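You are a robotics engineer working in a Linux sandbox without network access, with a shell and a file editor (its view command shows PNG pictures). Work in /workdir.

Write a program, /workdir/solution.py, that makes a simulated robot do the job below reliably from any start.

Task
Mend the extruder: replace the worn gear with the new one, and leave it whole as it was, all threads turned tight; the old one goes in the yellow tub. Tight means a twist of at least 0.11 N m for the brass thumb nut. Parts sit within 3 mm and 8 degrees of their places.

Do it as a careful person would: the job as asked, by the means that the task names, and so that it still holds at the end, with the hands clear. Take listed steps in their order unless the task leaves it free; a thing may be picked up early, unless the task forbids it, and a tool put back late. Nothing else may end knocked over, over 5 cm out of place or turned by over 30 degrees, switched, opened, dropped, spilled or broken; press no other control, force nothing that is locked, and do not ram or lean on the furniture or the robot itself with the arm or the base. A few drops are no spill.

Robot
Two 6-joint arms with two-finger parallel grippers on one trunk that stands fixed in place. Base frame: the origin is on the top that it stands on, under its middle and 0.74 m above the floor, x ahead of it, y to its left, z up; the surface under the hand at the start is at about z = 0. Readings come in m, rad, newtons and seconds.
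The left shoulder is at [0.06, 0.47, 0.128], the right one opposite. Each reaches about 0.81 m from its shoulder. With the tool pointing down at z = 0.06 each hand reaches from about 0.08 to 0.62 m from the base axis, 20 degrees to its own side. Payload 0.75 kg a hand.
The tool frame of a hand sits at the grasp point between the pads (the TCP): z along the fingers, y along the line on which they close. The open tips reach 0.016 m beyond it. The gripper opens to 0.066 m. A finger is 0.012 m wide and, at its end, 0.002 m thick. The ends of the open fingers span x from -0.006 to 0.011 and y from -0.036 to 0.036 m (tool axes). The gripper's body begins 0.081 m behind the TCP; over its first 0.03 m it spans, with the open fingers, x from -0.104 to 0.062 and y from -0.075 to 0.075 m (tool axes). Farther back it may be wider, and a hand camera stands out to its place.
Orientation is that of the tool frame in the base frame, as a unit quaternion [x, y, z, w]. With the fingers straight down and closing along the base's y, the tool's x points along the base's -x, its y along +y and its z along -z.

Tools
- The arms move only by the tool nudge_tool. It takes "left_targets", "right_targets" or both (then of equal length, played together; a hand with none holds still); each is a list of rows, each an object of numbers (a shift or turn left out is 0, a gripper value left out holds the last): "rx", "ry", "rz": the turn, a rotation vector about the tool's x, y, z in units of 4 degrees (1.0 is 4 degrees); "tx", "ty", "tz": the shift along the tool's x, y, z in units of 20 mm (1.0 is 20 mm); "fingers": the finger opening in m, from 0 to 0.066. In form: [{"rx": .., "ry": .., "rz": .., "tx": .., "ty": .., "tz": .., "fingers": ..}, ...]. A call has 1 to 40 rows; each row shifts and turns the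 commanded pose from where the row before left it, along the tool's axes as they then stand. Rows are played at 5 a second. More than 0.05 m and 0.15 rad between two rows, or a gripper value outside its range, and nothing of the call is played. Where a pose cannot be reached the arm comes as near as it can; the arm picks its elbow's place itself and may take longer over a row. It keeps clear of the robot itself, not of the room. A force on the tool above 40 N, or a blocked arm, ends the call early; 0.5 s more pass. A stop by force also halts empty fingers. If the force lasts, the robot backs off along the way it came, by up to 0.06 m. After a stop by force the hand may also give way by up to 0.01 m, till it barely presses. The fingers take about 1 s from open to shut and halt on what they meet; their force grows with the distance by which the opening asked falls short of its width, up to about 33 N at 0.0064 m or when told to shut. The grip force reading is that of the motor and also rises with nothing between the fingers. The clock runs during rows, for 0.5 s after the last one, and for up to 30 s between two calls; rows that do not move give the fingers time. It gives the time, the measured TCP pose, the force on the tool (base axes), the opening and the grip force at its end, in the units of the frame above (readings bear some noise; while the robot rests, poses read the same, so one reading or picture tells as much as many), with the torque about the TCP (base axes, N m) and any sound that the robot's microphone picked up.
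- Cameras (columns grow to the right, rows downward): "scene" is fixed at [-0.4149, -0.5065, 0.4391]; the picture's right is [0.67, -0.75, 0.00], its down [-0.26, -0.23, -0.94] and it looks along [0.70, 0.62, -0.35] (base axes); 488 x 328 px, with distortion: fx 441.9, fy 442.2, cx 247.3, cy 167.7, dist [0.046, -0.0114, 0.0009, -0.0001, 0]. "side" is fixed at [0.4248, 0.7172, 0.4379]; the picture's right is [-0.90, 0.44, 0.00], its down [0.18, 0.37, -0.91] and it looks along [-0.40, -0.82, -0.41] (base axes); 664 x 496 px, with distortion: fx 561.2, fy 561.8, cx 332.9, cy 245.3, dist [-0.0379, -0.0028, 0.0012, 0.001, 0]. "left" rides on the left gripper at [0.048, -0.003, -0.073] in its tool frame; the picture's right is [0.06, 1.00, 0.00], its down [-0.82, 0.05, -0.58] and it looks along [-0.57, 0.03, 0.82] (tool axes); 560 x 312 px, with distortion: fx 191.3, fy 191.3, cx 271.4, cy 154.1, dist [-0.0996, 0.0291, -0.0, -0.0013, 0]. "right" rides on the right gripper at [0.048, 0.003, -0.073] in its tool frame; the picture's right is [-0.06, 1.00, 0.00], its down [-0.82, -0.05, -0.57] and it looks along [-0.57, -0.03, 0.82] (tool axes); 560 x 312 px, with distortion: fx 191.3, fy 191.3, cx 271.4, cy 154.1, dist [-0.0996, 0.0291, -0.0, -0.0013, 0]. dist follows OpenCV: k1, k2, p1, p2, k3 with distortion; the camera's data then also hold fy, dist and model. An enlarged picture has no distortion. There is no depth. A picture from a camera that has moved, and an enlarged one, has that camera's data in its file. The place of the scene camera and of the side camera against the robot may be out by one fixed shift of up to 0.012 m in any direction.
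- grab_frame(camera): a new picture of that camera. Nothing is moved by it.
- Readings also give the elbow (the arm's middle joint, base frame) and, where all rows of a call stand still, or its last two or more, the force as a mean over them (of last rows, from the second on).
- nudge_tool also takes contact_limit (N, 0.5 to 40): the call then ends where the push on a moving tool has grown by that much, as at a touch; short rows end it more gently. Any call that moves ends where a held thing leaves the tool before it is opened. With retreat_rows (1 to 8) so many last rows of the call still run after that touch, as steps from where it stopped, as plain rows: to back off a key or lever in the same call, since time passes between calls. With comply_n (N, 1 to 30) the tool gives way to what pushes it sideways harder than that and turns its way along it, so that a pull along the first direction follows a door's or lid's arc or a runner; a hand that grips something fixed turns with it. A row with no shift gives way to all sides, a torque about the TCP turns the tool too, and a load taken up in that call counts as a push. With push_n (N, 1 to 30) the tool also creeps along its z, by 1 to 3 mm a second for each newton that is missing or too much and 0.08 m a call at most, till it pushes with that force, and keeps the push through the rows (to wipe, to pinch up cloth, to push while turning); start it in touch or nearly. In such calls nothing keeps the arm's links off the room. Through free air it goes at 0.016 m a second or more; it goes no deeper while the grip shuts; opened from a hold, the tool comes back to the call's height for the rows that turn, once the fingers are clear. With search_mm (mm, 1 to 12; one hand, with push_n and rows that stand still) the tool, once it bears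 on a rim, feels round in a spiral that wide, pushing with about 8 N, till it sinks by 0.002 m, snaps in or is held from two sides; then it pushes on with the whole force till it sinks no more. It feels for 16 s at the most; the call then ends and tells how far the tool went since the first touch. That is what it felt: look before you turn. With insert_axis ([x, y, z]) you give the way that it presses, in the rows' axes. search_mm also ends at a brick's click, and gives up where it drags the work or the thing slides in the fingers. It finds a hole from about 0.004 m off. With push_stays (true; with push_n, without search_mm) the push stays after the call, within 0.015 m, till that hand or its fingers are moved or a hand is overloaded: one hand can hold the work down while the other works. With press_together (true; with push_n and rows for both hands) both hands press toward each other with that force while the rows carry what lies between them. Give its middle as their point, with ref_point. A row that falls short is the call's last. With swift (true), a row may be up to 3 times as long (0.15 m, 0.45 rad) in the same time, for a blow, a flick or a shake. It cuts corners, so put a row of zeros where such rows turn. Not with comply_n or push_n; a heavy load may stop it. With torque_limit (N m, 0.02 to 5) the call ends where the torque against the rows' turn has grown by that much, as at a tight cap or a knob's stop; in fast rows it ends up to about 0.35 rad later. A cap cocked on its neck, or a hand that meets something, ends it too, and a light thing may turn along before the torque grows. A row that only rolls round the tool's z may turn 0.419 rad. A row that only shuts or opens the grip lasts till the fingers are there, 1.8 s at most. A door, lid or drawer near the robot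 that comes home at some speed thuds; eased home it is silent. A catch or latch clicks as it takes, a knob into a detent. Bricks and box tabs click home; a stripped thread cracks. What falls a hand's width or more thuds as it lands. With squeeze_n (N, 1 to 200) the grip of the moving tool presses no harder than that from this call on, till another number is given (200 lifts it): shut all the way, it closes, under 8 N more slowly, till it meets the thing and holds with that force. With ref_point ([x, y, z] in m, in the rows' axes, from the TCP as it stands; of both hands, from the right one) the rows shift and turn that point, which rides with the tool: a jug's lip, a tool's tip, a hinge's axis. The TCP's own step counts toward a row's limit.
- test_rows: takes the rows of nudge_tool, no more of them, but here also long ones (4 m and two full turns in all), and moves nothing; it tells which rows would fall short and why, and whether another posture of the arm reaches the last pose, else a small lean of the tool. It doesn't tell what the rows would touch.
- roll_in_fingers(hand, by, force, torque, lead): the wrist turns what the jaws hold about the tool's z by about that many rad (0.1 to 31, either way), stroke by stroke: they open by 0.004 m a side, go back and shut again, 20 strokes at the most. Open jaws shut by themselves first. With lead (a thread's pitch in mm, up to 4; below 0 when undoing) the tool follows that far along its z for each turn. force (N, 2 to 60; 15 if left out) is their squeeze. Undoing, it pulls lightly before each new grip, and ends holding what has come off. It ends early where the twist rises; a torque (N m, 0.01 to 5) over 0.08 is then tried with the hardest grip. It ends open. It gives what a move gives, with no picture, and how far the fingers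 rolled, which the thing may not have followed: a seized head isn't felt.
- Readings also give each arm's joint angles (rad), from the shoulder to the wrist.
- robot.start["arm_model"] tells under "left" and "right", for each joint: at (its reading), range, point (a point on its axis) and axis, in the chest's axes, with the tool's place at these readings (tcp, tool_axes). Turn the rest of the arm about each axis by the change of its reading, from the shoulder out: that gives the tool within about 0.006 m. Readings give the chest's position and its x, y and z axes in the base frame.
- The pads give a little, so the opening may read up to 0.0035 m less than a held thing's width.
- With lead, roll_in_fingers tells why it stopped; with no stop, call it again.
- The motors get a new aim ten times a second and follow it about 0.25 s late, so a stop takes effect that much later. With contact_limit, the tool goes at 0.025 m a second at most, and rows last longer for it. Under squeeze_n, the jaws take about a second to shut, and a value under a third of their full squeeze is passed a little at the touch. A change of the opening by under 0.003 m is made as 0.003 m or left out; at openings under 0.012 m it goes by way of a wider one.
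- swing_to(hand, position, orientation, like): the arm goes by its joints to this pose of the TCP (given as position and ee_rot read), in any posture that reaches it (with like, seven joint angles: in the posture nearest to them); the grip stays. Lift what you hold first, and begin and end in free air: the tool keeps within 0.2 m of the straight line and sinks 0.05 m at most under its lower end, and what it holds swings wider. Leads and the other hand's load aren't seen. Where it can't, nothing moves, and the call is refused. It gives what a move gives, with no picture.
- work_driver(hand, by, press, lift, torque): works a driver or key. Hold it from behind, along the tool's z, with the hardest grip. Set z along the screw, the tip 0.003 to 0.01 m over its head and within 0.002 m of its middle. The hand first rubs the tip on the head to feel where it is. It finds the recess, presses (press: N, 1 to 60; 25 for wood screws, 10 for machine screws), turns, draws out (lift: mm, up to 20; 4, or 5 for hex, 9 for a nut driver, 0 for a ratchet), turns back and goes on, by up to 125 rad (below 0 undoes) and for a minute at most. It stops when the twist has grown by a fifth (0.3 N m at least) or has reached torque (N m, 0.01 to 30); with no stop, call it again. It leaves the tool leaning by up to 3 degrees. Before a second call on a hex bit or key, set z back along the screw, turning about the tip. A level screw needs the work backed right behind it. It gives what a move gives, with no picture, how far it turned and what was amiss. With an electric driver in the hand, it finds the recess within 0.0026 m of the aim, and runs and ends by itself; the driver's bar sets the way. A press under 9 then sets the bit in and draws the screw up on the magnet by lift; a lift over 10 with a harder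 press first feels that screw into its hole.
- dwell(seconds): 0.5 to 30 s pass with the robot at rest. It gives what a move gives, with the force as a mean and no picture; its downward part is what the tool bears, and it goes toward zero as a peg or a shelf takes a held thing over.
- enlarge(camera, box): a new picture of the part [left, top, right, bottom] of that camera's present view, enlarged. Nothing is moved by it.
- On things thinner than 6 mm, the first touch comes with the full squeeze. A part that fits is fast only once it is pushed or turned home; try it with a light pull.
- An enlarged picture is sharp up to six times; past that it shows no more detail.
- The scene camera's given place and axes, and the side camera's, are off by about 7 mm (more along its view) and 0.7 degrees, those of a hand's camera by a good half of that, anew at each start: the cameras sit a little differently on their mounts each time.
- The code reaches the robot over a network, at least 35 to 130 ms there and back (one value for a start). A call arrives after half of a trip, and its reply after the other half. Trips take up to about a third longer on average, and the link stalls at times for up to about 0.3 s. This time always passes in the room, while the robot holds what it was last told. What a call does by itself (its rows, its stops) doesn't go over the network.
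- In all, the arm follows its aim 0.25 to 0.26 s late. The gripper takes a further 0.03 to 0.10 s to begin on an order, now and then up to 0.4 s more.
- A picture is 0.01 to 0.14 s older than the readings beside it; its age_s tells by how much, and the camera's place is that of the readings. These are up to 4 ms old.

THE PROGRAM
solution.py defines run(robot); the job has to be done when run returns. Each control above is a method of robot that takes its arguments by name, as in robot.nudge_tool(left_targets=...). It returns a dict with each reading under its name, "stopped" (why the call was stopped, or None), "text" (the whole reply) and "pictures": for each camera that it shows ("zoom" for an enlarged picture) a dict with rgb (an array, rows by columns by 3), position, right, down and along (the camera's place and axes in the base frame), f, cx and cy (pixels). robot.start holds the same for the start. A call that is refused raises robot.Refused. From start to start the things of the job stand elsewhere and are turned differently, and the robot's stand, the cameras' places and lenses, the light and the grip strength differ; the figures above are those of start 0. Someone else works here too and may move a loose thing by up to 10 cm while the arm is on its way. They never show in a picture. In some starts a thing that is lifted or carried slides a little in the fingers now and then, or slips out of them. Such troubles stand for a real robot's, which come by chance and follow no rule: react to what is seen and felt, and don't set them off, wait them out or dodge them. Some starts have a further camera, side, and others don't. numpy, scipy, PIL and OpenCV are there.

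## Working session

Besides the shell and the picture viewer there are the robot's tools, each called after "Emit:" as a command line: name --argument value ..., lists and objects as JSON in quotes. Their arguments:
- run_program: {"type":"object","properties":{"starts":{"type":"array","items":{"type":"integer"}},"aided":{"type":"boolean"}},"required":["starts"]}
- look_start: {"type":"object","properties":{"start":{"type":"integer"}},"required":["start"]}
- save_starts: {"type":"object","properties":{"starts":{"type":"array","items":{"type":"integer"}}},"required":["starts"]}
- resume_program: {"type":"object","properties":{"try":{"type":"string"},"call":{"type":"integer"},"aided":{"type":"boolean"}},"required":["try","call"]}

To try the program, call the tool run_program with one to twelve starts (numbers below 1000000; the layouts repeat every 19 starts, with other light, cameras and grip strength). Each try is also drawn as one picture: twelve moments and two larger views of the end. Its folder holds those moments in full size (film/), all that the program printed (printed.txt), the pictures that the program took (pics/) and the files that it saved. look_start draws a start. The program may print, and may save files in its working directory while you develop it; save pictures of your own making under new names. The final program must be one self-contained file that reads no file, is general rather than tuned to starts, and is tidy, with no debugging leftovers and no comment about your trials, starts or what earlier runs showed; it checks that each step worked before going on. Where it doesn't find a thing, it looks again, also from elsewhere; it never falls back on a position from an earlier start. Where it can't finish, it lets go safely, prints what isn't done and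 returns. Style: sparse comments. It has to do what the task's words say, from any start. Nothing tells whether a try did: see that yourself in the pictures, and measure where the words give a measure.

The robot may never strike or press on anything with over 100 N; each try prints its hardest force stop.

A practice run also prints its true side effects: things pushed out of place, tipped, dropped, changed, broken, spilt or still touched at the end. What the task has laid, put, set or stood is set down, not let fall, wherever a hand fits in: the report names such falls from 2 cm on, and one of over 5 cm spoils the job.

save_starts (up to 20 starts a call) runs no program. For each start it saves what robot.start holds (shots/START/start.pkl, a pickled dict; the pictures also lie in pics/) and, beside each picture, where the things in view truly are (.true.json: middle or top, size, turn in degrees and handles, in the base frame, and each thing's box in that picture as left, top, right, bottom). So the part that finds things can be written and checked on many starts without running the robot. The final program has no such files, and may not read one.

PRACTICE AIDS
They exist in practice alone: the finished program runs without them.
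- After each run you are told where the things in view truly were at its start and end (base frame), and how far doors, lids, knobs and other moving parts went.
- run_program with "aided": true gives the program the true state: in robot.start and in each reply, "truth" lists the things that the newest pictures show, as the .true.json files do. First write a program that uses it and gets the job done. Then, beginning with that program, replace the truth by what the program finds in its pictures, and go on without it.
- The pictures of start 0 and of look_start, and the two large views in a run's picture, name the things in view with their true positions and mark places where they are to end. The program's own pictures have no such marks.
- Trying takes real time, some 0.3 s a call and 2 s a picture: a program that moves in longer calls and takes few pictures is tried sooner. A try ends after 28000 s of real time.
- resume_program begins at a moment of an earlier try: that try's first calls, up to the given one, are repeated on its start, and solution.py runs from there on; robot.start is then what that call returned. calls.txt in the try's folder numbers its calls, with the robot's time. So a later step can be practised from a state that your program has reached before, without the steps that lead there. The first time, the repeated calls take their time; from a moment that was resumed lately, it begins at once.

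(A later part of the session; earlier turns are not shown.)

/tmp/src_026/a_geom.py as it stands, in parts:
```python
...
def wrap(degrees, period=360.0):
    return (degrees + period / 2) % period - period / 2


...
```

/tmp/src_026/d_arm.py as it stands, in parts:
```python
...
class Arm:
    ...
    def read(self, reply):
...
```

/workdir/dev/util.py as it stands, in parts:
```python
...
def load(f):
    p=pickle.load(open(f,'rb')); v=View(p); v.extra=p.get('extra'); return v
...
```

Emit:
run_program --starts '[75,76,77,78,79,80,81,82,83,84]'

```text
start 75: the program ran to its end; ended at 819 s after 604 calls; force stops 0; side effects: none; picture: runs/026_start75/film.png
truly, at the start (base frame, m): extruder motor middle [0.198, 0.048, 0.053], turned -60.0 degrees; idler lever middle [0.2, 0.031, 0.06], turned -60.0 degrees; aluminium spacer middle [0.177, 0.054, 0.06], turned -60.0 degrees; heat sink middle [0.198, 0.048, 0.076], turned -60.0 degrees; cooling fan middle [0.198, 0.048, 0.087], turned -60.0 degrees; fan guard middle [0.198, 0.048, 0.095], turned -60.0 degrees; new gear middle [0.206, 0.286, 0.012], turned -58.0 degrees; brass thumb nut middle [0.177, 0.054, 0.104], turned -60.0 degrees; brass thumb nut middle [0.22, 0.042, 0.104], turned -60.0 degrees; worn gear middle [0.198, 0.048, 0.06], turned -60.0 degrees; yellow tub top [0.185, -0.241, 0.004], turned -82.0 degrees; extruder leaflet middle [0.41, 0.0, 0.133], turned -92.0 degrees; spare part dish middle [0.206, 0.286, 0.006], turned -58.0 degrees; yellow tub middle [0.185, -0.241, 0.015], turned -82.0 degrees
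truly, at the end (base frame, m): extruder motor middle [0.198, 0.048, 0.053], turned -60.0 degrees; idler lever middle [0.2, 0.031, 0.06], turned -60.0 degrees; aluminium spacer middle [0.177, 0.054, 0.06], turned -60.0 degrees; heat sink middle [0.199, 0.048, 0.076], turned -60.0 degrees; cooling fan middle [0.198, 0.048, 0.087], turned -60.0 degrees; fan guard middle [0.198, 0.048, 0.095], turned -60.0 degrees; new gear middle [0.199, 0.048, 0.06], turned -27.0 degrees; brass thumb nut middle [0.177, 0.054, 0.104], turned -101.0 degrees; brass thumb nut middle [0.22, 0.043, 0.104], turned -160.0 degrees; worn gear middle [0.187, -0.235, 0.012], turned -153.0 degrees; yellow tub top [0.185, -0.24, 0.004], turned -83.0 degrees; spare part dish middle [0.206, 0.286, 0.006], turned -58.0 degrees; teal t-shirt middle [0.307, -0.552, 0.048], its own corners (two of the hem, then the upper outer ends) [[0.213, -0.561, 0.007], [0.318, -0.533, 0.006], [0.227, -0.681, 0.016], [0.238, -0.493, 0.005]], the middle of its top edge [0.418, -0.585, 0.009], 12% lying open; yellow tub middle [0.185, -0.24, 0.015], turned -83.0 degrees; wash basket middle [0.315, -0.575, 0.043], turned -90.0 degrees

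start 76: the program ran to its end; ended at 920 s after 678 calls; force stops 0; side effects: none; picture: runs/026_start76/film.png
truly, at the start (base frame, m): extruder motor middle [0.184, -0.008, 0.053], turned -44.0 degrees; idler lever middle [0.19, -0.024, 0.06], turned -44.0 degrees; aluminium spacer middle [0.162, -0.008, 0.06], turned -44.0 degrees; heat sink middle [0.184, -0.008, 0.076], turned -44.0 degrees; cooling fan middle [0.184, -0.008, 0.087], turned -44.0 degrees; fan guard middle [0.184, -0.008, 0.095], turned -44.0 degrees; new gear middle [0.281, 0.289, 0.012], turned -87.0 degrees; brass thumb nut middle [0.162, -0.008, 0.104], turned -44.0 degrees; brass thumb nut middle [0.206, -0.007, 0.104], turned -44.0 degrees; worn gear middle [0.184, -0.008, 0.06], turned -44.0 degrees; yellow tub top [0.196, -0.211, 0.004], turned -97.0 degrees; extruder leaflet middle [0.424, -0.04, 0.133], turned -96.0 degrees; spare part dish middle [0.281, 0.289, 0.006], turned -87.0 degrees; yellow tub middle [0.196, -0.211, 0.015], turned -97.0 degrees; teal t-shirt middle [0.357, -0.502, 0.048], its own corners (two of the hem, then the upper outer ends) [[0.263, -0.511, 0.007], [0.368, -0.483, 0.006], [0.277, -0.631, 0.016], [0.288, -0.443, 0.005]], the middle of its top edge [0.468, -0.535, 0.009], 12% lying open; wash basket middle [0.365, -0.525, 0.043], turned -90.0 degrees
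truly, at the end (base frame, m): extruder motor middle [0.184, -0.008, 0.053], turned -44.0 degrees; idler lever middle [0.19, -0.024, 0.06], turned -44.0 degrees; aluminium spacer middle [0.162, -0.008, 0.06], turned -44.0 degrees; heat sink middle [0.184, -0.008, 0.076], turned -44.0 degrees; cooling fan middle [0.185, -0.008, 0.087], turned -44.0 degrees; fan guard middle [0.185, -0.008, 0.095], turned -44.0 degrees; new gear middle [0.185, -0.007, 0.06], turned -56.0 degrees; brass thumb nut middle [0.163, -0.008, 0.104], turned -44.0 degrees; brass thumb nut middle [0.206, -0.007, 0.104], turned -55.0 degrees; worn gear middle [0.197, -0.207, 0.012], turned -150.0 degrees; yellow tub top [0.196, -0.21, 0.004], turned -97.0 degrees; spare part dish middle [0.281, 0.289, 0.006], turned -87.0 degrees; teal t-shirt middle [0.357, -0.502, 0.048], its own corners (two of the hem, then the upper outer ends) [[0.263, -0.511, 0.007], [0.368, -0.483, 0.006], [0.277, -0.631, 0.016], [0.288, -0.443, 0.005]], the middle of its top edge [0.468, -0.535, 0.009], 12% lying open; yellow tub middle [0.196, -0.21, 0.015], turned -97.0 degrees; wash basket middle [0.365, -0.525, 0.043], turned -90.0 degrees

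start 77: the program ran to its end; ended at 885 s after 626 calls; force stops 0; side effects: none; picture: runs/026_start77/film.png
truly, at the start (base frame, m): extruder motor middle [0.153, -0.081, 0.053], turned -45.0 degrees; idler lever middle [0.159, -0.097, 0.06], turned -45.0 degrees; aluminium spacer middle [0.131, -0.081, 0.06], turned -45.0 degrees; heat sink middle [0.153, -0.081, 0.076], turned -45.0 degrees; cooling fan middle [0.153, -0.081, 0.087], turned -45.0 degrees; fan guard middle [0.153, -0.081, 0.095], turned -45.0 degrees; new gear middle [0.348, 0.274, 0.012], turned -91.0 degrees; brass thumb nut middle [0.131, -0.081, 0.104], turned -45.0 degrees; brass thumb nut middle [0.175, -0.081, 0.104], turned -45.0 degrees; worn gear middle [0.153, -0.081, 0.06], turned -45.0 degrees; yellow tub top [0.313, -0.285, 0.004], turned -99.0 degrees; yellow tub middle [0.313, -0.285, 0.015], turned -99.0 degrees; spare part dish middle [0.348, 0.274, 0.006], turned -91.0 degrees; extruder leaflet middle [0.585, -0.052, 0.133], turned -93.0 degrees; teal t-shirt middle [0.507, -0.552, 0.048], its own corners (two of the hem, then the upper outer ends) [[0.413, -0.561, 0.007], [0.517, -0.534, 0.006], [0.426, -0.682, 0.016], [0.438, -0.493, 0.005]], the middle of its top edge [0.617, -0.585, 0.009], 12% lying open; wash basket middle [0.515, -0.575, 0.043], turned -90.0 degrees
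truly, at the end (base frame, m): extruder motor middle [0.153, -0.081, 0.053], turned -45.0 degrees; idler lever middle [0.159, -0.098, 0.06], turned -45.0 degrees; aluminium spacer middle [0.131, -0.081, 0.06], turned -45.0 degrees; heat sink middle [0.153, -0.081, 0.076], turned -45.0 degrees; cooling fan middle [0.153, -0.081, 0.087], turned -45.0 degrees; fan guard middle [0.153, -0.081, 0.095], turned -45.0 degrees; new gear middle [0.153, -0.081, 0.06], turned -56.0 degrees; brass thumb nut middle [0.131, -0.081, 0.104], turned -73.0 degrees; brass thumb nut middle [0.175, -0.081, 0.104], turned -66.0 degrees; worn gear middle [0.316, -0.281, 0.012], turned -176.0 degrees; yellow tub top [0.313, -0.285, 0.004], turned -99.0 degrees; yellow tub middle [0.313, -0.285, 0.015], turned -99.0 degrees; spare part dish middle [0.348, 0.274, 0.006], turned -91.0 degrees; teal t-shirt middle [0.507, -0.552, 0.048], its own corners (two of the hem, then the upper outer ends) [[0.413, -0.561, 0.007], [0.517, -0.534, 0.006], [0.426, -0.682, 0.016], [0.438, -0.493, 0.005]], the middle of its top edge [0.617, -0.585, 0.009], 12% lying open; wash basket middle [0.515, -0.575, 0.043], turned -90.0 degrees

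start 78: the program ran to its end; ended at 850 s after 626 calls; force stops 0; side effects: none; picture: runs/026_start78/film.png
truly, at the start (base frame, m): extruder motor middle [0.245, -0.084, 0.053], turned -124.0 degrees; idler lever middle [0.23, -0.093, 0.06], turned -124.0 degrees; aluminium spacer middle [0.24, -0.063, 0.06], turned -124.0 degrees; heat sink middle [0.245, -0.084, 0.076], turned -124.0 degrees; cooling fan middle [0.245, -0.084, 0.087], turned -124.0 degrees; fan guard middle [0.245, -0.084, 0.095], turned -124.0 degrees; new gear middle [0.241, 0.195, 0.012], turned -128.0 degrees; brass thumb nut middle [0.24, -0.063, 0.104], turned -124.0 degrees; brass thumb nut middle [0.249, -0.106, 0.104], turned -124.0 degrees; worn gear middle [0.245, -0.084, 0.06], turned -124.0 degrees; yellow tub top [0.238, -0.277, 0.004], turned -107.0 degrees; extruder leaflet middle [0.453, -0.077, 0.133], turned -90.0 degrees; yellow tub middle [0.238, -0.277, 0.015], turned -107.0 degrees; spare part dish middle [0.241, 0.195, 0.006], turned -128.0 degrees; teal t-shirt middle [0.357, -0.602, 0.048], its own corners (two of the hem, then the upper outer ends) [[0.263, -0.611, 0.007], [0.367, -0.584, 0.006], [0.276, -0.732, 0.016], [0.288, -0.543, 0.005]], the middle of its top edge [0.467, -0.635, 0.009], 12% lying open; wash basket middle [0.365, -0.625, 0.043], turned -90.0 degrees
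truly, at the end (base frame, m): extruder motor middle [0.243, -0.085, 0.053], turned -123.0 degrees; idler lever middle [0.229, -0.094, 0.06], turned -123.0 degrees; aluminium spacer middle [0.239, -0.064, 0.06], turned -123.0 degrees; heat sink middle [0.243, -0.085, 0.076], turned -123.0 degrees; cooling fan middle [0.244, -0.085, 0.087], turned -123.0 degrees; fan guard middle [0.244, -0.085, 0.095], turned -123.0 degrees; new gear middle [0.244, -0.085, 0.06], turned -76.0 degrees; brass thumb nut middle [0.239, -0.064, 0.104], turned 170.0 degrees; brass thumb nut middle [0.248, -0.107, 0.104], turned -178.0 degrees; worn gear middle [0.239, -0.272, 0.012], turned -166.0 degrees; yellow tub top [0.238, -0.276, 0.004], turned -107.0 degrees; yellow tub middle [0.238, -0.276, 0.015], turned -107.0 degrees; spare part dish middle [0.241, 0.195, 0.006], turned -128.0 degrees; teal t-shirt middle [0.357, -0.602, 0.048], its own corners (two of the hem, then the upper outer ends) [[0.263, -0.611, 0.007], [0.367, -0.584, 0.006], [0.276, -0.732, 0.016], [0.288, -0.543, 0.005]], the middle of its top edge [0.467, -0.635, 0.009], 12% lying open; wash basket middle [0.365, -0.625, 0.043], turned -90.0 degrees; extruder leaflet middle [0.453, -0.077, 0.133], turned -90.0 degrees

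start 79: the program ran to its end; ended at 854 s after 632 calls; force stops 0; side effects: none; picture: runs/026_start79/film.png
truly, at the start (base frame, m): extruder motor middle [0.287, -0.065, 0.053], turned -71.0 degrees; idler lever middle [0.285, -0.082, 0.06], turned -71.0 degrees; aluminium spacer middle [0.268, -0.055, 0.06], turned -71.0 degrees; heat sink middle [0.287, -0.065, 0.076], turned -71.0 degrees; cooling fan middle [0.287, -0.065, 0.087], turned -71.0 degrees; fan guard middle [0.287, -0.065, 0.095], turned -71.0 degrees; new gear middle [0.247, 0.238, 0.012], turned -81.0 degrees; brass thumb nut middle [0.268, -0.055, 0.104], turned -71.0 degrees; brass thumb nut middle [0.307, -0.075, 0.104], turned -71.0 degrees; yellow tub top [0.334, -0.258, 0.004], turned -96.0 degrees; extruder leaflet middle [0.506, 0.057, 0.133], turned -84.0 degrees; spare part dish middle [0.247, 0.238, 0.006], turned -81.0 degrees; yellow tub middle [0.334, -0.258, 0.015], turned -96.0 degrees
truly, at the end (base frame, m): extruder motor middle [0.284, -0.065, 0.053], turned -68.0 degrees; idler lever middle [0.282, -0.082, 0.06], turned -68.0 degrees; aluminium spacer middle [0.263, -0.056, 0.06], turned -68.0 degrees; heat sink middle [0.284, -0.065, 0.076], turned -68.0 degrees; cooling fan middle [0.283, -0.065, 0.087], turned -68.0 degrees; fan guard middle [0.283, -0.065, 0.095], turned -68.0 degrees; new gear middle [0.284, -0.065, 0.06], turned -51.0 degrees; brass thumb nut middle [0.263, -0.056, 0.104], turned -81.0 degrees; brass thumb nut middle [0.304, -0.073, 0.104], turned -84.0 degrees; worn gear middle [0.336, -0.255, 0.012], turned -177.0 degrees; yellow tub top [0.334, -0.257, 0.004], turned -96.0 degrees; spare part dish middle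 [0.247, 0.238, 0.006], turned -81.0 degrees; yellow tub middle [0.334, -0.257, 0.015], turned -96.0 degrees; teal t-shirt middle [0.407, -0.552, 0.048], its own corners (two of the hem, then the upper outer ends) [[0.313, -0.561, 0.007], [0.417, -0.534, 0.006], [0.326, -0.682, 0.016], [0.338, -0.493, 0.005]], the middle of its top edge [0.517, -0.585, 0.009], 12% lying open; wash basket middle [0.415, -0.575, 0.043], turned -90.0 degrees

start 80: the program ran to its end; ended at 972 s after 707 calls; force stops 0; side effects: none; picture: runs/026_start80/film.png
truly, at the start (base frame, m): extruder motor middle [0.214, -0.04, 0.053], turned -102.0 degrees; idler lever middle [0.203, -0.053, 0.06], turned -102.0 degrees; aluminium spacer middle [0.202, -0.021, 0.06], turned -102.0 degrees; heat sink middle [0.214, -0.04, 0.076], turned -102.0 degrees; cooling fan middle [0.214, -0.04, 0.087], turned -102.0 degrees; fan guard middle [0.214, -0.04, 0.095], turned -102.0 degrees; new gear middle [0.289, 0.274, 0.012], turned -80.0 degrees; brass thumb nut middle [0.202, -0.021, 0.104], turned -102.0 degrees; brass thumb nut middle [0.226, -0.058, 0.104], turned -102.0 degrees; worn gear middle [0.214, -0.04, 0.06], turned -102.0 degrees; yellow tub top [0.245, -0.247, 0.004], turned -95.0 degrees; yellow tub middle [0.245, -0.247, 0.015], turned -95.0 degrees; extruder leaflet middle [0.49, -0.031, 0.133], turned -88.0 degrees; spare part dish middle [0.289, 0.274, 0.006], turned -80.0 degrees; teal t-shirt middle [0.407, -0.552, 0.048], its own corners (two of the hem, then the upper outer ends) [[0.313, -0.56, 0.007], [0.418, -0.533, 0.006], [0.327, -0.681, 0.016], [0.338, -0.493, 0.005]], the middle of its top edge [0.518, -0.585, 0.009], 12% lying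 open
truly, at the end (base frame, m): extruder motor middle [0.213, -0.042, 0.053], turned -102.0 degrees; idler lever middle [0.202, -0.056, 0.06], turned -102.0 degrees; aluminium spacer middle [0.201, -0.024, 0.06], turned -102.0 degrees; heat sink middle [0.213, -0.042, 0.076], turned -102.0 degrees; cooling fan middle [0.213, -0.042, 0.087], turned -103.0 degrees; fan guard middle [0.213, -0.042, 0.095], turned -102.0 degrees; new gear middle [0.213, -0.042, 0.06], turned -114.0 degrees; brass thumb nut middle [0.201, -0.024, 0.104], turned -149.0 degrees; brass thumb nut middle [0.225, -0.061, 0.104], turned -163.0 degrees; worn gear middle [0.247, -0.241, 0.012], turned -164.0 degrees; yellow tub top [0.245, -0.247, 0.004], turned -95.0 degrees; spare part dish middle [0.289, 0.274, 0.006], turned -80.0 degrees; yellow tub middle [0.245, -0.247, 0.015], turned -95.0 degrees; teal t-shirt middle [0.407, -0.552, 0.048], its own corners (two of the hem, then the upper outer ends) [[0.313, -0.56, 0.007], [0.418, -0.533, 0.006], [0.327, -0.681, 0.016], [0.338, -0.493, 0.005]], the middle of its top edge [0.518, -0.585, 0.009], 12% lying open; wash basket middle [0.415, -0.575, 0.043], turned -90.0 degrees

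start 81: the program ran to its end; ended at 847 s after 626 calls; force stops 0; side effects: none; picture: runs/026_start81/film.png
truly, at the start (base frame, m): extruder motor middle [0.25, -0.054, 0.053], turned -102.0 degrees; idler lever middle [0.239, -0.067, 0.06], turned -102.0 degrees; aluminium spacer middle [0.238, -0.035, 0.06], turned -102.0 degrees; heat sink middle [0.25, -0.054, 0.076], turned -102.0 degrees; cooling fan middle [0.25, -0.054, 0.087], turned -102.0 degrees; fan guard middle [0.25, -0.054, 0.095], turned -102.0 degrees; new gear middle [0.128, 0.19, 0.012], turned -123.0 degrees; brass thumb nut middle [0.238, -0.035, 0.104], turned -102.0 degrees; brass thumb nut middle [0.262, -0.072, 0.104], turned -102.0 degrees; worn gear middle [0.25, -0.054, 0.06], turned -102.0 degrees; yellow tub top [0.225, -0.266, 0.004], turned -111.0 degrees; extruder leaflet middle [0.43, 0.005, 0.133], turned -90.0 degrees; yellow tub middle [0.225, -0.266, 0.015], turned -111.0 degrees; spare part dish middle [0.128, 0.19, 0.006], turned -123.0 degrees; teal t-shirt middle [0.307, -0.552, 0.048], its own corners (two of the hem, then the upper outer ends) [[0.213, -0.561, 0.007], [0.318, -0.533, 0.006], [0.227, -0.681, 0.016], [0.238, -0.493, 0.005]], the middle of its top edge [0.418, -0.585, 0.009], 12% lying open
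truly, at the end (base frame, m): extruder motor middle [0.25, -0.055, 0.053], turned -103.0 degrees; idler lever middle [0.239, -0.068, 0.06], turned -103.0 degrees; aluminium spacer middle [0.239, -0.036, 0.06], turned -103.0 degrees; heat sink middle [0.251, -0.054, 0.076], turned -103.0 degrees; cooling fan middle [0.251, -0.054, 0.087], turned -103.0 degrees; fan guard middle [0.251, -0.054, 0.095], turned -103.0 degrees; new gear middle [0.251, -0.055, 0.06], turned -11.0 degrees; brass thumb nut middle [0.239, -0.036, 0.104], turned -144.0 degrees; brass thumb nut middle [0.262, -0.073, 0.104], turned -144.0 degrees; worn gear middle [0.225, -0.262, 0.012], turned -160.0 degrees; yellow tub top [0.225, -0.266, 0.004], turned -111.0 degrees; yellow tub middle [0.225, -0.266, 0.015], turned -111.0 degrees; teal t-shirt middle [0.307, -0.552, 0.048], its own corners (two of the hem, then the upper outer ends) [[0.213, -0.561, 0.007], [0.318, -0.533, 0.006], [0.227, -0.681, 0.016], [0.238, -0.493, 0.005]], the middle of its top edge [0.418, -0.585, 0.009], 12% lying open; wash basket middle [0.315, -0.575, 0.043], turned -90.0 degrees; spare part dish middle [0.128, 0.19, 0.006], turned -123.0 degrees

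start 82: the program ran to its end; ended at 876 s after 615 calls; force stops 0; side effects: none; picture: runs/026_start82/film.png
truly, at the start (base frame, m): extruder motor middle [0.211, 0.018, 0.053], turned -101.0 degrees; idler lever middle [0.2, 0.004, 0.06], turned -101.0 degrees; aluminium spacer middle [0.199, 0.036, 0.06], turned -101.0 degrees; heat sink middle [0.211, 0.018, 0.076], turned -101.0 degrees; cooling fan middle [0.211, 0.018, 0.087], turned -101.0 degrees; fan guard middle [0.211, 0.018, 0.095], turned -101.0 degrees; new gear middle [0.162, 0.193, 0.012], turned -73.0 degrees; brass thumb nut middle [0.199, 0.036, 0.104], turned -101.0 degrees; brass thumb nut middle [0.223, -0.001, 0.104], turned -101.0 degrees; worn gear middle [0.211, 0.018, 0.06], turned -101.0 degrees; yellow tub top [0.203, -0.288, 0.004], turned -64.0 degrees; extruder leaflet middle [0.446, -0.058, 0.133], turned -96.0 degrees; spare part dish middle [0.162, 0.193, 0.006], turned -73.0 degrees; yellow tub middle [0.203, -0.288, 0.015], turned -64.0 degrees; teal t-shirt middle [0.357, -0.552, 0.048], its own corners (two of the hem, then the upper outer ends) [[0.263, -0.561, 0.007], [0.368, -0.533, 0.006], [0.277, -0.681, 0.016], [0.288, -0.493, 0.005]], the middle of its top edge [0.468, -0.585, 0.009], 12% lying open
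truly, at the end (base frame, m): extruder motor middle [0.211, 0.018, 0.053], turned -102.0 degrees; idler lever middle [0.2, 0.005, 0.06], turned -103.0 degrees; aluminium spacer middle [0.199, 0.036, 0.06], turned -102.0 degrees; heat sink middle [0.211, 0.018, 0.076], turned -102.0 degrees; cooling fan middle [0.211, 0.018, 0.087], turned -102.0 degrees; fan guard middle [0.211, 0.018, 0.095], turned -102.0 degrees; new gear middle [0.21, 0.018, 0.06], turned -70.0 degrees; brass thumb nut middle [0.199, 0.036, 0.104], turned 158.0 degrees; brass thumb nut middle [0.222, 0.0, 0.104], turned -94.0 degrees; worn gear middle [0.204, -0.284, 0.012], turned -160.0 degrees; yellow tub top [0.204, -0.288, 0.004], turned -64.0 degrees; yellow tub middle [0.204, -0.288, 0.015], turned -64.0 degrees; teal t-shirt middle [0.357, -0.552, 0.048], its own corners (two of the hem, then the upper outer ends) [[0.263, -0.561, 0.007], [0.368, -0.533, 0.006], [0.277, -0.681, 0.016], [0.288, -0.493, 0.005]], the middle of its top edge [0.468, -0.585, 0.009], 12% lying open; spare part dish middle [0.162, 0.193, 0.006], turned -73.0 degrees; wash basket middle [0.365, -0.575, 0.043], turned -90.0 degrees

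start 83: the program ran to its end; ended at 870 s after 637 calls; force stops 0; side effects: none; picture: runs/026_start83/film.png
truly, at the start (base frame, m): extruder motor middle [0.206, 0.009, 0.053], turned -80.0 degrees; idler lever middle [0.201, -0.007, 0.06], turned -80.0 degrees; aluminium spacer middle [0.188, 0.022, 0.06], turned -80.0 degrees; heat sink middle [0.206, 0.009, 0.076], turned -80.0 degrees; cooling fan middle [0.206, 0.009, 0.087], turned -80.0 degrees; fan guard middle [0.206, 0.009, 0.095], turned -80.0 degrees; new gear middle [0.219, 0.229, 0.012], turned -123.0 degrees; brass thumb nut middle [0.188, 0.022, 0.104], turned -80.0 degrees; brass thumb nut middle [0.224, -0.003, 0.104], turned -80.0 degrees; worn gear middle [0.206, 0.009, 0.06], turned -80.0 degrees; yellow tub top [0.24, -0.193, 0.004], turned -87.0 degrees; extruder leaflet middle [0.5, -0.042, 0.133], turned -87.0 degrees; yellow tub middle [0.24, -0.193, 0.015], turned -87.0 degrees; spare part dish middle [0.219, 0.229, 0.006], turned -123.0 degrees; teal t-shirt middle [0.407, -0.502, 0.048], its own corners (two of the hem, then the upper outer ends) [[0.313, -0.51, 0.007], [0.418, -0.483, 0.006], [0.327, -0.631, 0.016], [0.338, -0.443, 0.005]], the middle of its top edge [0.518, -0.535, 0.009], 12% lying open
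truly, at the end (base frame, m): extruder motor middle [0.207, 0.01, 0.053], turned -79.0 degrees; idler lever middle [0.202, -0.007, 0.06], turned -79.0 degrees; aluminium spacer middle [0.188, 0.022, 0.06], turned -79.0 degrees; heat sink middle [0.207, 0.009, 0.076], turned -79.0 degrees; cooling fan middle [0.207, 0.009, 0.087], turned -79.0 degrees; fan guard middle [0.207, 0.009, 0.095], turned -79.0 degrees; new gear middle [0.206, 0.01, 0.06], turned -124.0 degrees; brass thumb nut middle [0.188, 0.022, 0.104], turned -115.0 degrees; brass thumb nut middle [0.225, -0.002, 0.104], turned -153.0 degrees; worn gear middle [0.241, -0.187, 0.012], turned -156.0 degrees; yellow tub top [0.241, -0.192, 0.004], turned -87.0 degrees; spare part dish middle [0.219, 0.229, 0.006], turned -123.0 degrees; teal t-shirt middle [0.407, -0.502, 0.048], its own corners (two of the hem, then the upper outer ends) [[0.313, -0.51, 0.007], [0.418, -0.483, 0.006], [0.327, -0.631, 0.016], [0.338, -0.443, 0.005]], the middle of its top edge [0.518, -0.535, 0.009], 12% lying open; yellow tub middle [0.241, -0.192, 0.015], turned -87.0 degrees; wash basket middle [0.415, -0.525, 0.043], turned -90.0 degrees

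start 84: the program ran to its end; ended at 819 s after 614 calls; force stops 0; side effects: none; picture: runs/026_start84/film.png
truly, at the start (base frame, m): extruder motor middle [0.142, -0.092, 0.053], turned -136.0 degrees; idler lever middle [0.125, -0.097, 0.06], turned -136.0 degrees; aluminium spacer middle [0.142, -0.07, 0.06], turned -136.0 degrees; heat sink middle [0.142, -0.092, 0.076], turned -136.0 degrees; cooling fan middle [0.142, -0.092, 0.087], turned -136.0 degrees; fan guard middle [0.142, -0.092, 0.095], turned -136.0 degrees; new gear middle [0.123, 0.233, 0.012], turned -98.0 degrees; brass thumb nut middle [0.142, -0.07, 0.104], turned -136.0 degrees; brass thumb nut middle [0.141, -0.114, 0.104], turned -136.0 degrees; yellow tub top [0.14, -0.29, 0.004], turned -68.0 degrees; teal t-shirt middle [0.307, -0.602, 0.048], its own corners (two of the hem, then the upper outer ends) [[0.213, -0.611, 0.007], [0.318, -0.583, 0.006], [0.227, -0.732, 0.016], [0.238, -0.543, 0.005]], the middle of its top edge [0.418, -0.635, 0.009], 12% lying open; wash basket middle [0.315, -0.625, 0.043], turned -90.0 degrees; extruder leaflet middle [0.391, -0.142, 0.133], turned -100.0 degrees; yellow tub middle [0.14, -0.29, 0.015], turned -68.0 degrees
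truly, at the end (base frame, m): extruder motor middle [0.142, -0.092, 0.053], turned -136.0 degrees; idler lever middle [0.125, -0.097, 0.06], turned -136.0 degrees; aluminium spacer middle [0.142, -0.07, 0.06], turned -136.0 degrees; heat sink middle [0.142, -0.091, 0.076], turned -136.0 degrees; cooling fan middle [0.141, -0.092, 0.087], turned -136.0 degrees; fan guard middle [0.142, -0.092, 0.095], turned -136.0 degrees; new gear middle [0.142, -0.092, 0.06], turned -26.0 degrees; brass thumb nut middle [0.142, -0.07, 0.104], turned 138.0 degrees; brass thumb nut middle [0.141, -0.114, 0.104], turned 137.0 degrees; worn gear middle [0.142, -0.286, 0.012], turned -148.0 degrees; yellow tub top [0.14, -0.29, 0.004], turned -68.0 degrees; yellow tub middle [0.14, -0.29, 0.015], turned -68.0 degrees; spare part dish middle [0.123, 0.233, 0.006], turned -98.0 degrees; teal t-shirt middle [0.307, -0.602, 0.048], its own corners (two of the hem, then the upper outer ends) [[0.213, -0.611, 0.007], [0.318, -0.583, 0.006], [0.227, -0.732, 0.016], [0.238, -0.543, 0.005]], the middle of its top edge [0.418, -0.635, 0.009], 12% lying open; extruder leaflet middle [0.391, -0.142, 0.133], turned -100.0 degrees; wash basket middle [0.315, -0.625, 0.043], turned -90.0 degrees
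```

```bash
cd /workdir; for d in runs/026_*; do echo "$d: $(cat $d/printed.txt | head -3)"; done; cp solution.py /tmp/solution_026.py; ls runs/026_start80; tail -3 runs/026_start80/calls.txt
```

```text
runs/026_start75: 
runs/026_start76: 
runs/026_start77: 
runs/026_start78: 
runs/026_start79: 
runs/026_start80: 
runs/026_start81: 
runs/026_start82: 
runs/026_start83: 
runs/026_start84: 
calls.txt
film
film.png
pics
printed.txt
solution.py
705 966.5 s nudge_tool
706 968.5 s nudge_tool
707 972.4 s nudge_tool
```

View /workdir/runs/026_start80/film.png

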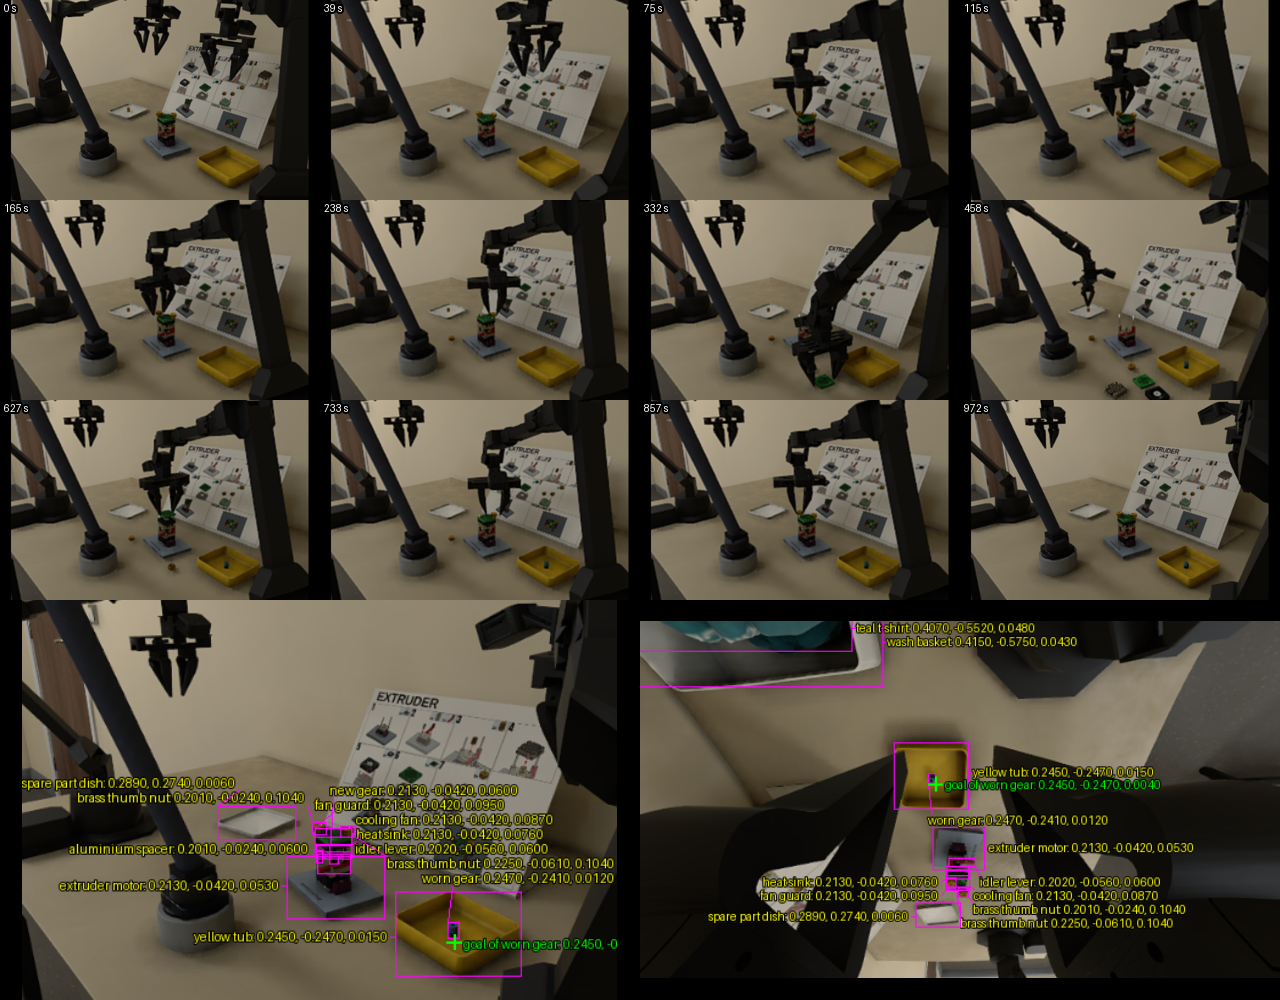

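```bash
cd /workdir && cp /tmp/solution_026.py dev/fallback_026.py && python3 - <<'E'
exec(open('dev/util.py').read())
L=[]
for f in sorted(glob.glob('runs/025_*/d_*.pkl'),key=lambda f:f[-7:]):
    d=pickle.load(open(f,'rb'))
    if d['rel'] is None: print(f,None); continue
    print(f[14:16],d['part'][:5],d['rel'].round(),'tilt',d['t'].get('tilt'),'yaw',wrap(d['t']['yaw']-d['s']['yaw']),d['first'],d['last'])
print(d['t'])
E
```

```text
12 fan [-80.  36.  12.] tilt 160 yaw 179.0 54 58
1/ fan [ 83. -37.  12.] tilt 165 yaw 129.0 56 60
9/ fan [  -4. -106.    8.] tilt 9 yaw 7.0 54 58
2/ fan [ 65. -35.  17.] tilt 0 yaw -13.0 54 58
10 fan [ -9. -99.   5.] tilt 0 yaw 2.0 54 58
5/ fan [-3. 62. 13.] tilt 161 yaw 18.0 54 58
6/ fan [-25.  64.  12.] tilt 19 yaw -7.0 53 56
7/ fan [-80.   7.  13.] tilt 163 yaw -154.0 53 56
11 fan [-10.   1.  99.] tilt 40 yaw -5.0 57 61
0/ fan [ -6.   7. 104.] tilt 49 yaw 14.0 53 56
3/ fan [33. 68. 14.] tilt 8 yaw 14.0 53 56
4/ fan [-23. -71.  26.] tilt 90 yaw 76.0 54 58
12 guard [41. 60. 11.] tilt 22 yaw -1.0 47 51
1/ guard [ 34. -68.  10.] tilt 17 yaw -7.0 49 53
9/ guard [-21. -60.  12.] tilt 22 yaw -6.0 47 51
2/ guard [-46. -44.  15.] tilt 0 yaw 34.0 47 51
10 guard [-22. -48.  15.] tilt 0 yaw -12.0 47 51
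5/ guard [56. 63. 10.] tilt 159 yaw -90.0 47 51
6/ guard [89.  6.  3.] tilt 180 yaw -171.0 47 50
7/ guard [-44. -39.  15.] tilt 0 yaw 8.0 47 50
11 guard [-21.  67.  10.] tilt 163 yaw 10.0 50 54
0/ guard [-46. -59.  12.] tilt 158 yaw -77.0 47 50
3/ guard [38. 80.  3.] tilt 180 yaw -23.0 47 50
4/ guard [17. 87.  3.] tilt 0 yaw 24.0 47 51
12 heat  [-57. -40.  18.] tilt 0 yaw 7.0 61 65
1/ heat  [-140.  182.    6.] tilt 180 yaw 42.0 63 67
9/ heat  [-107.    5.    6.] tilt 180 yaw 144.0 61 65
2/ heat  [ 15. -18.  77.] tilt 91 yaw 18.0 61 65
10 heat  [ 46. -40.  18.] tilt 0 yaw 23.0 61 65
5/ heat  [  1. -89.   6.] tilt 180 yaw 1.0 61 65
6/ heat  [ 63. -66.  13.] tilt 160 yaw 98.0 59 62
7/ heat  [-57.  -5.  28.] tilt 10 yaw 19.0 59 62
3/ heat  [-55.  69.  13.] tilt 164 yaw 52.0 59 62
4/ heat  [125. -22.   6.] tilt 0 yaw -13.0 61 65
{'name': 'heat sink', 'centre': [0.166, -0.158, 0.006], 'size': [0.042, 0.042, 0.012], 'yaw': -115.0, 'tilt': 0, 'foot_top_z': [0.0, 0.012]}
```

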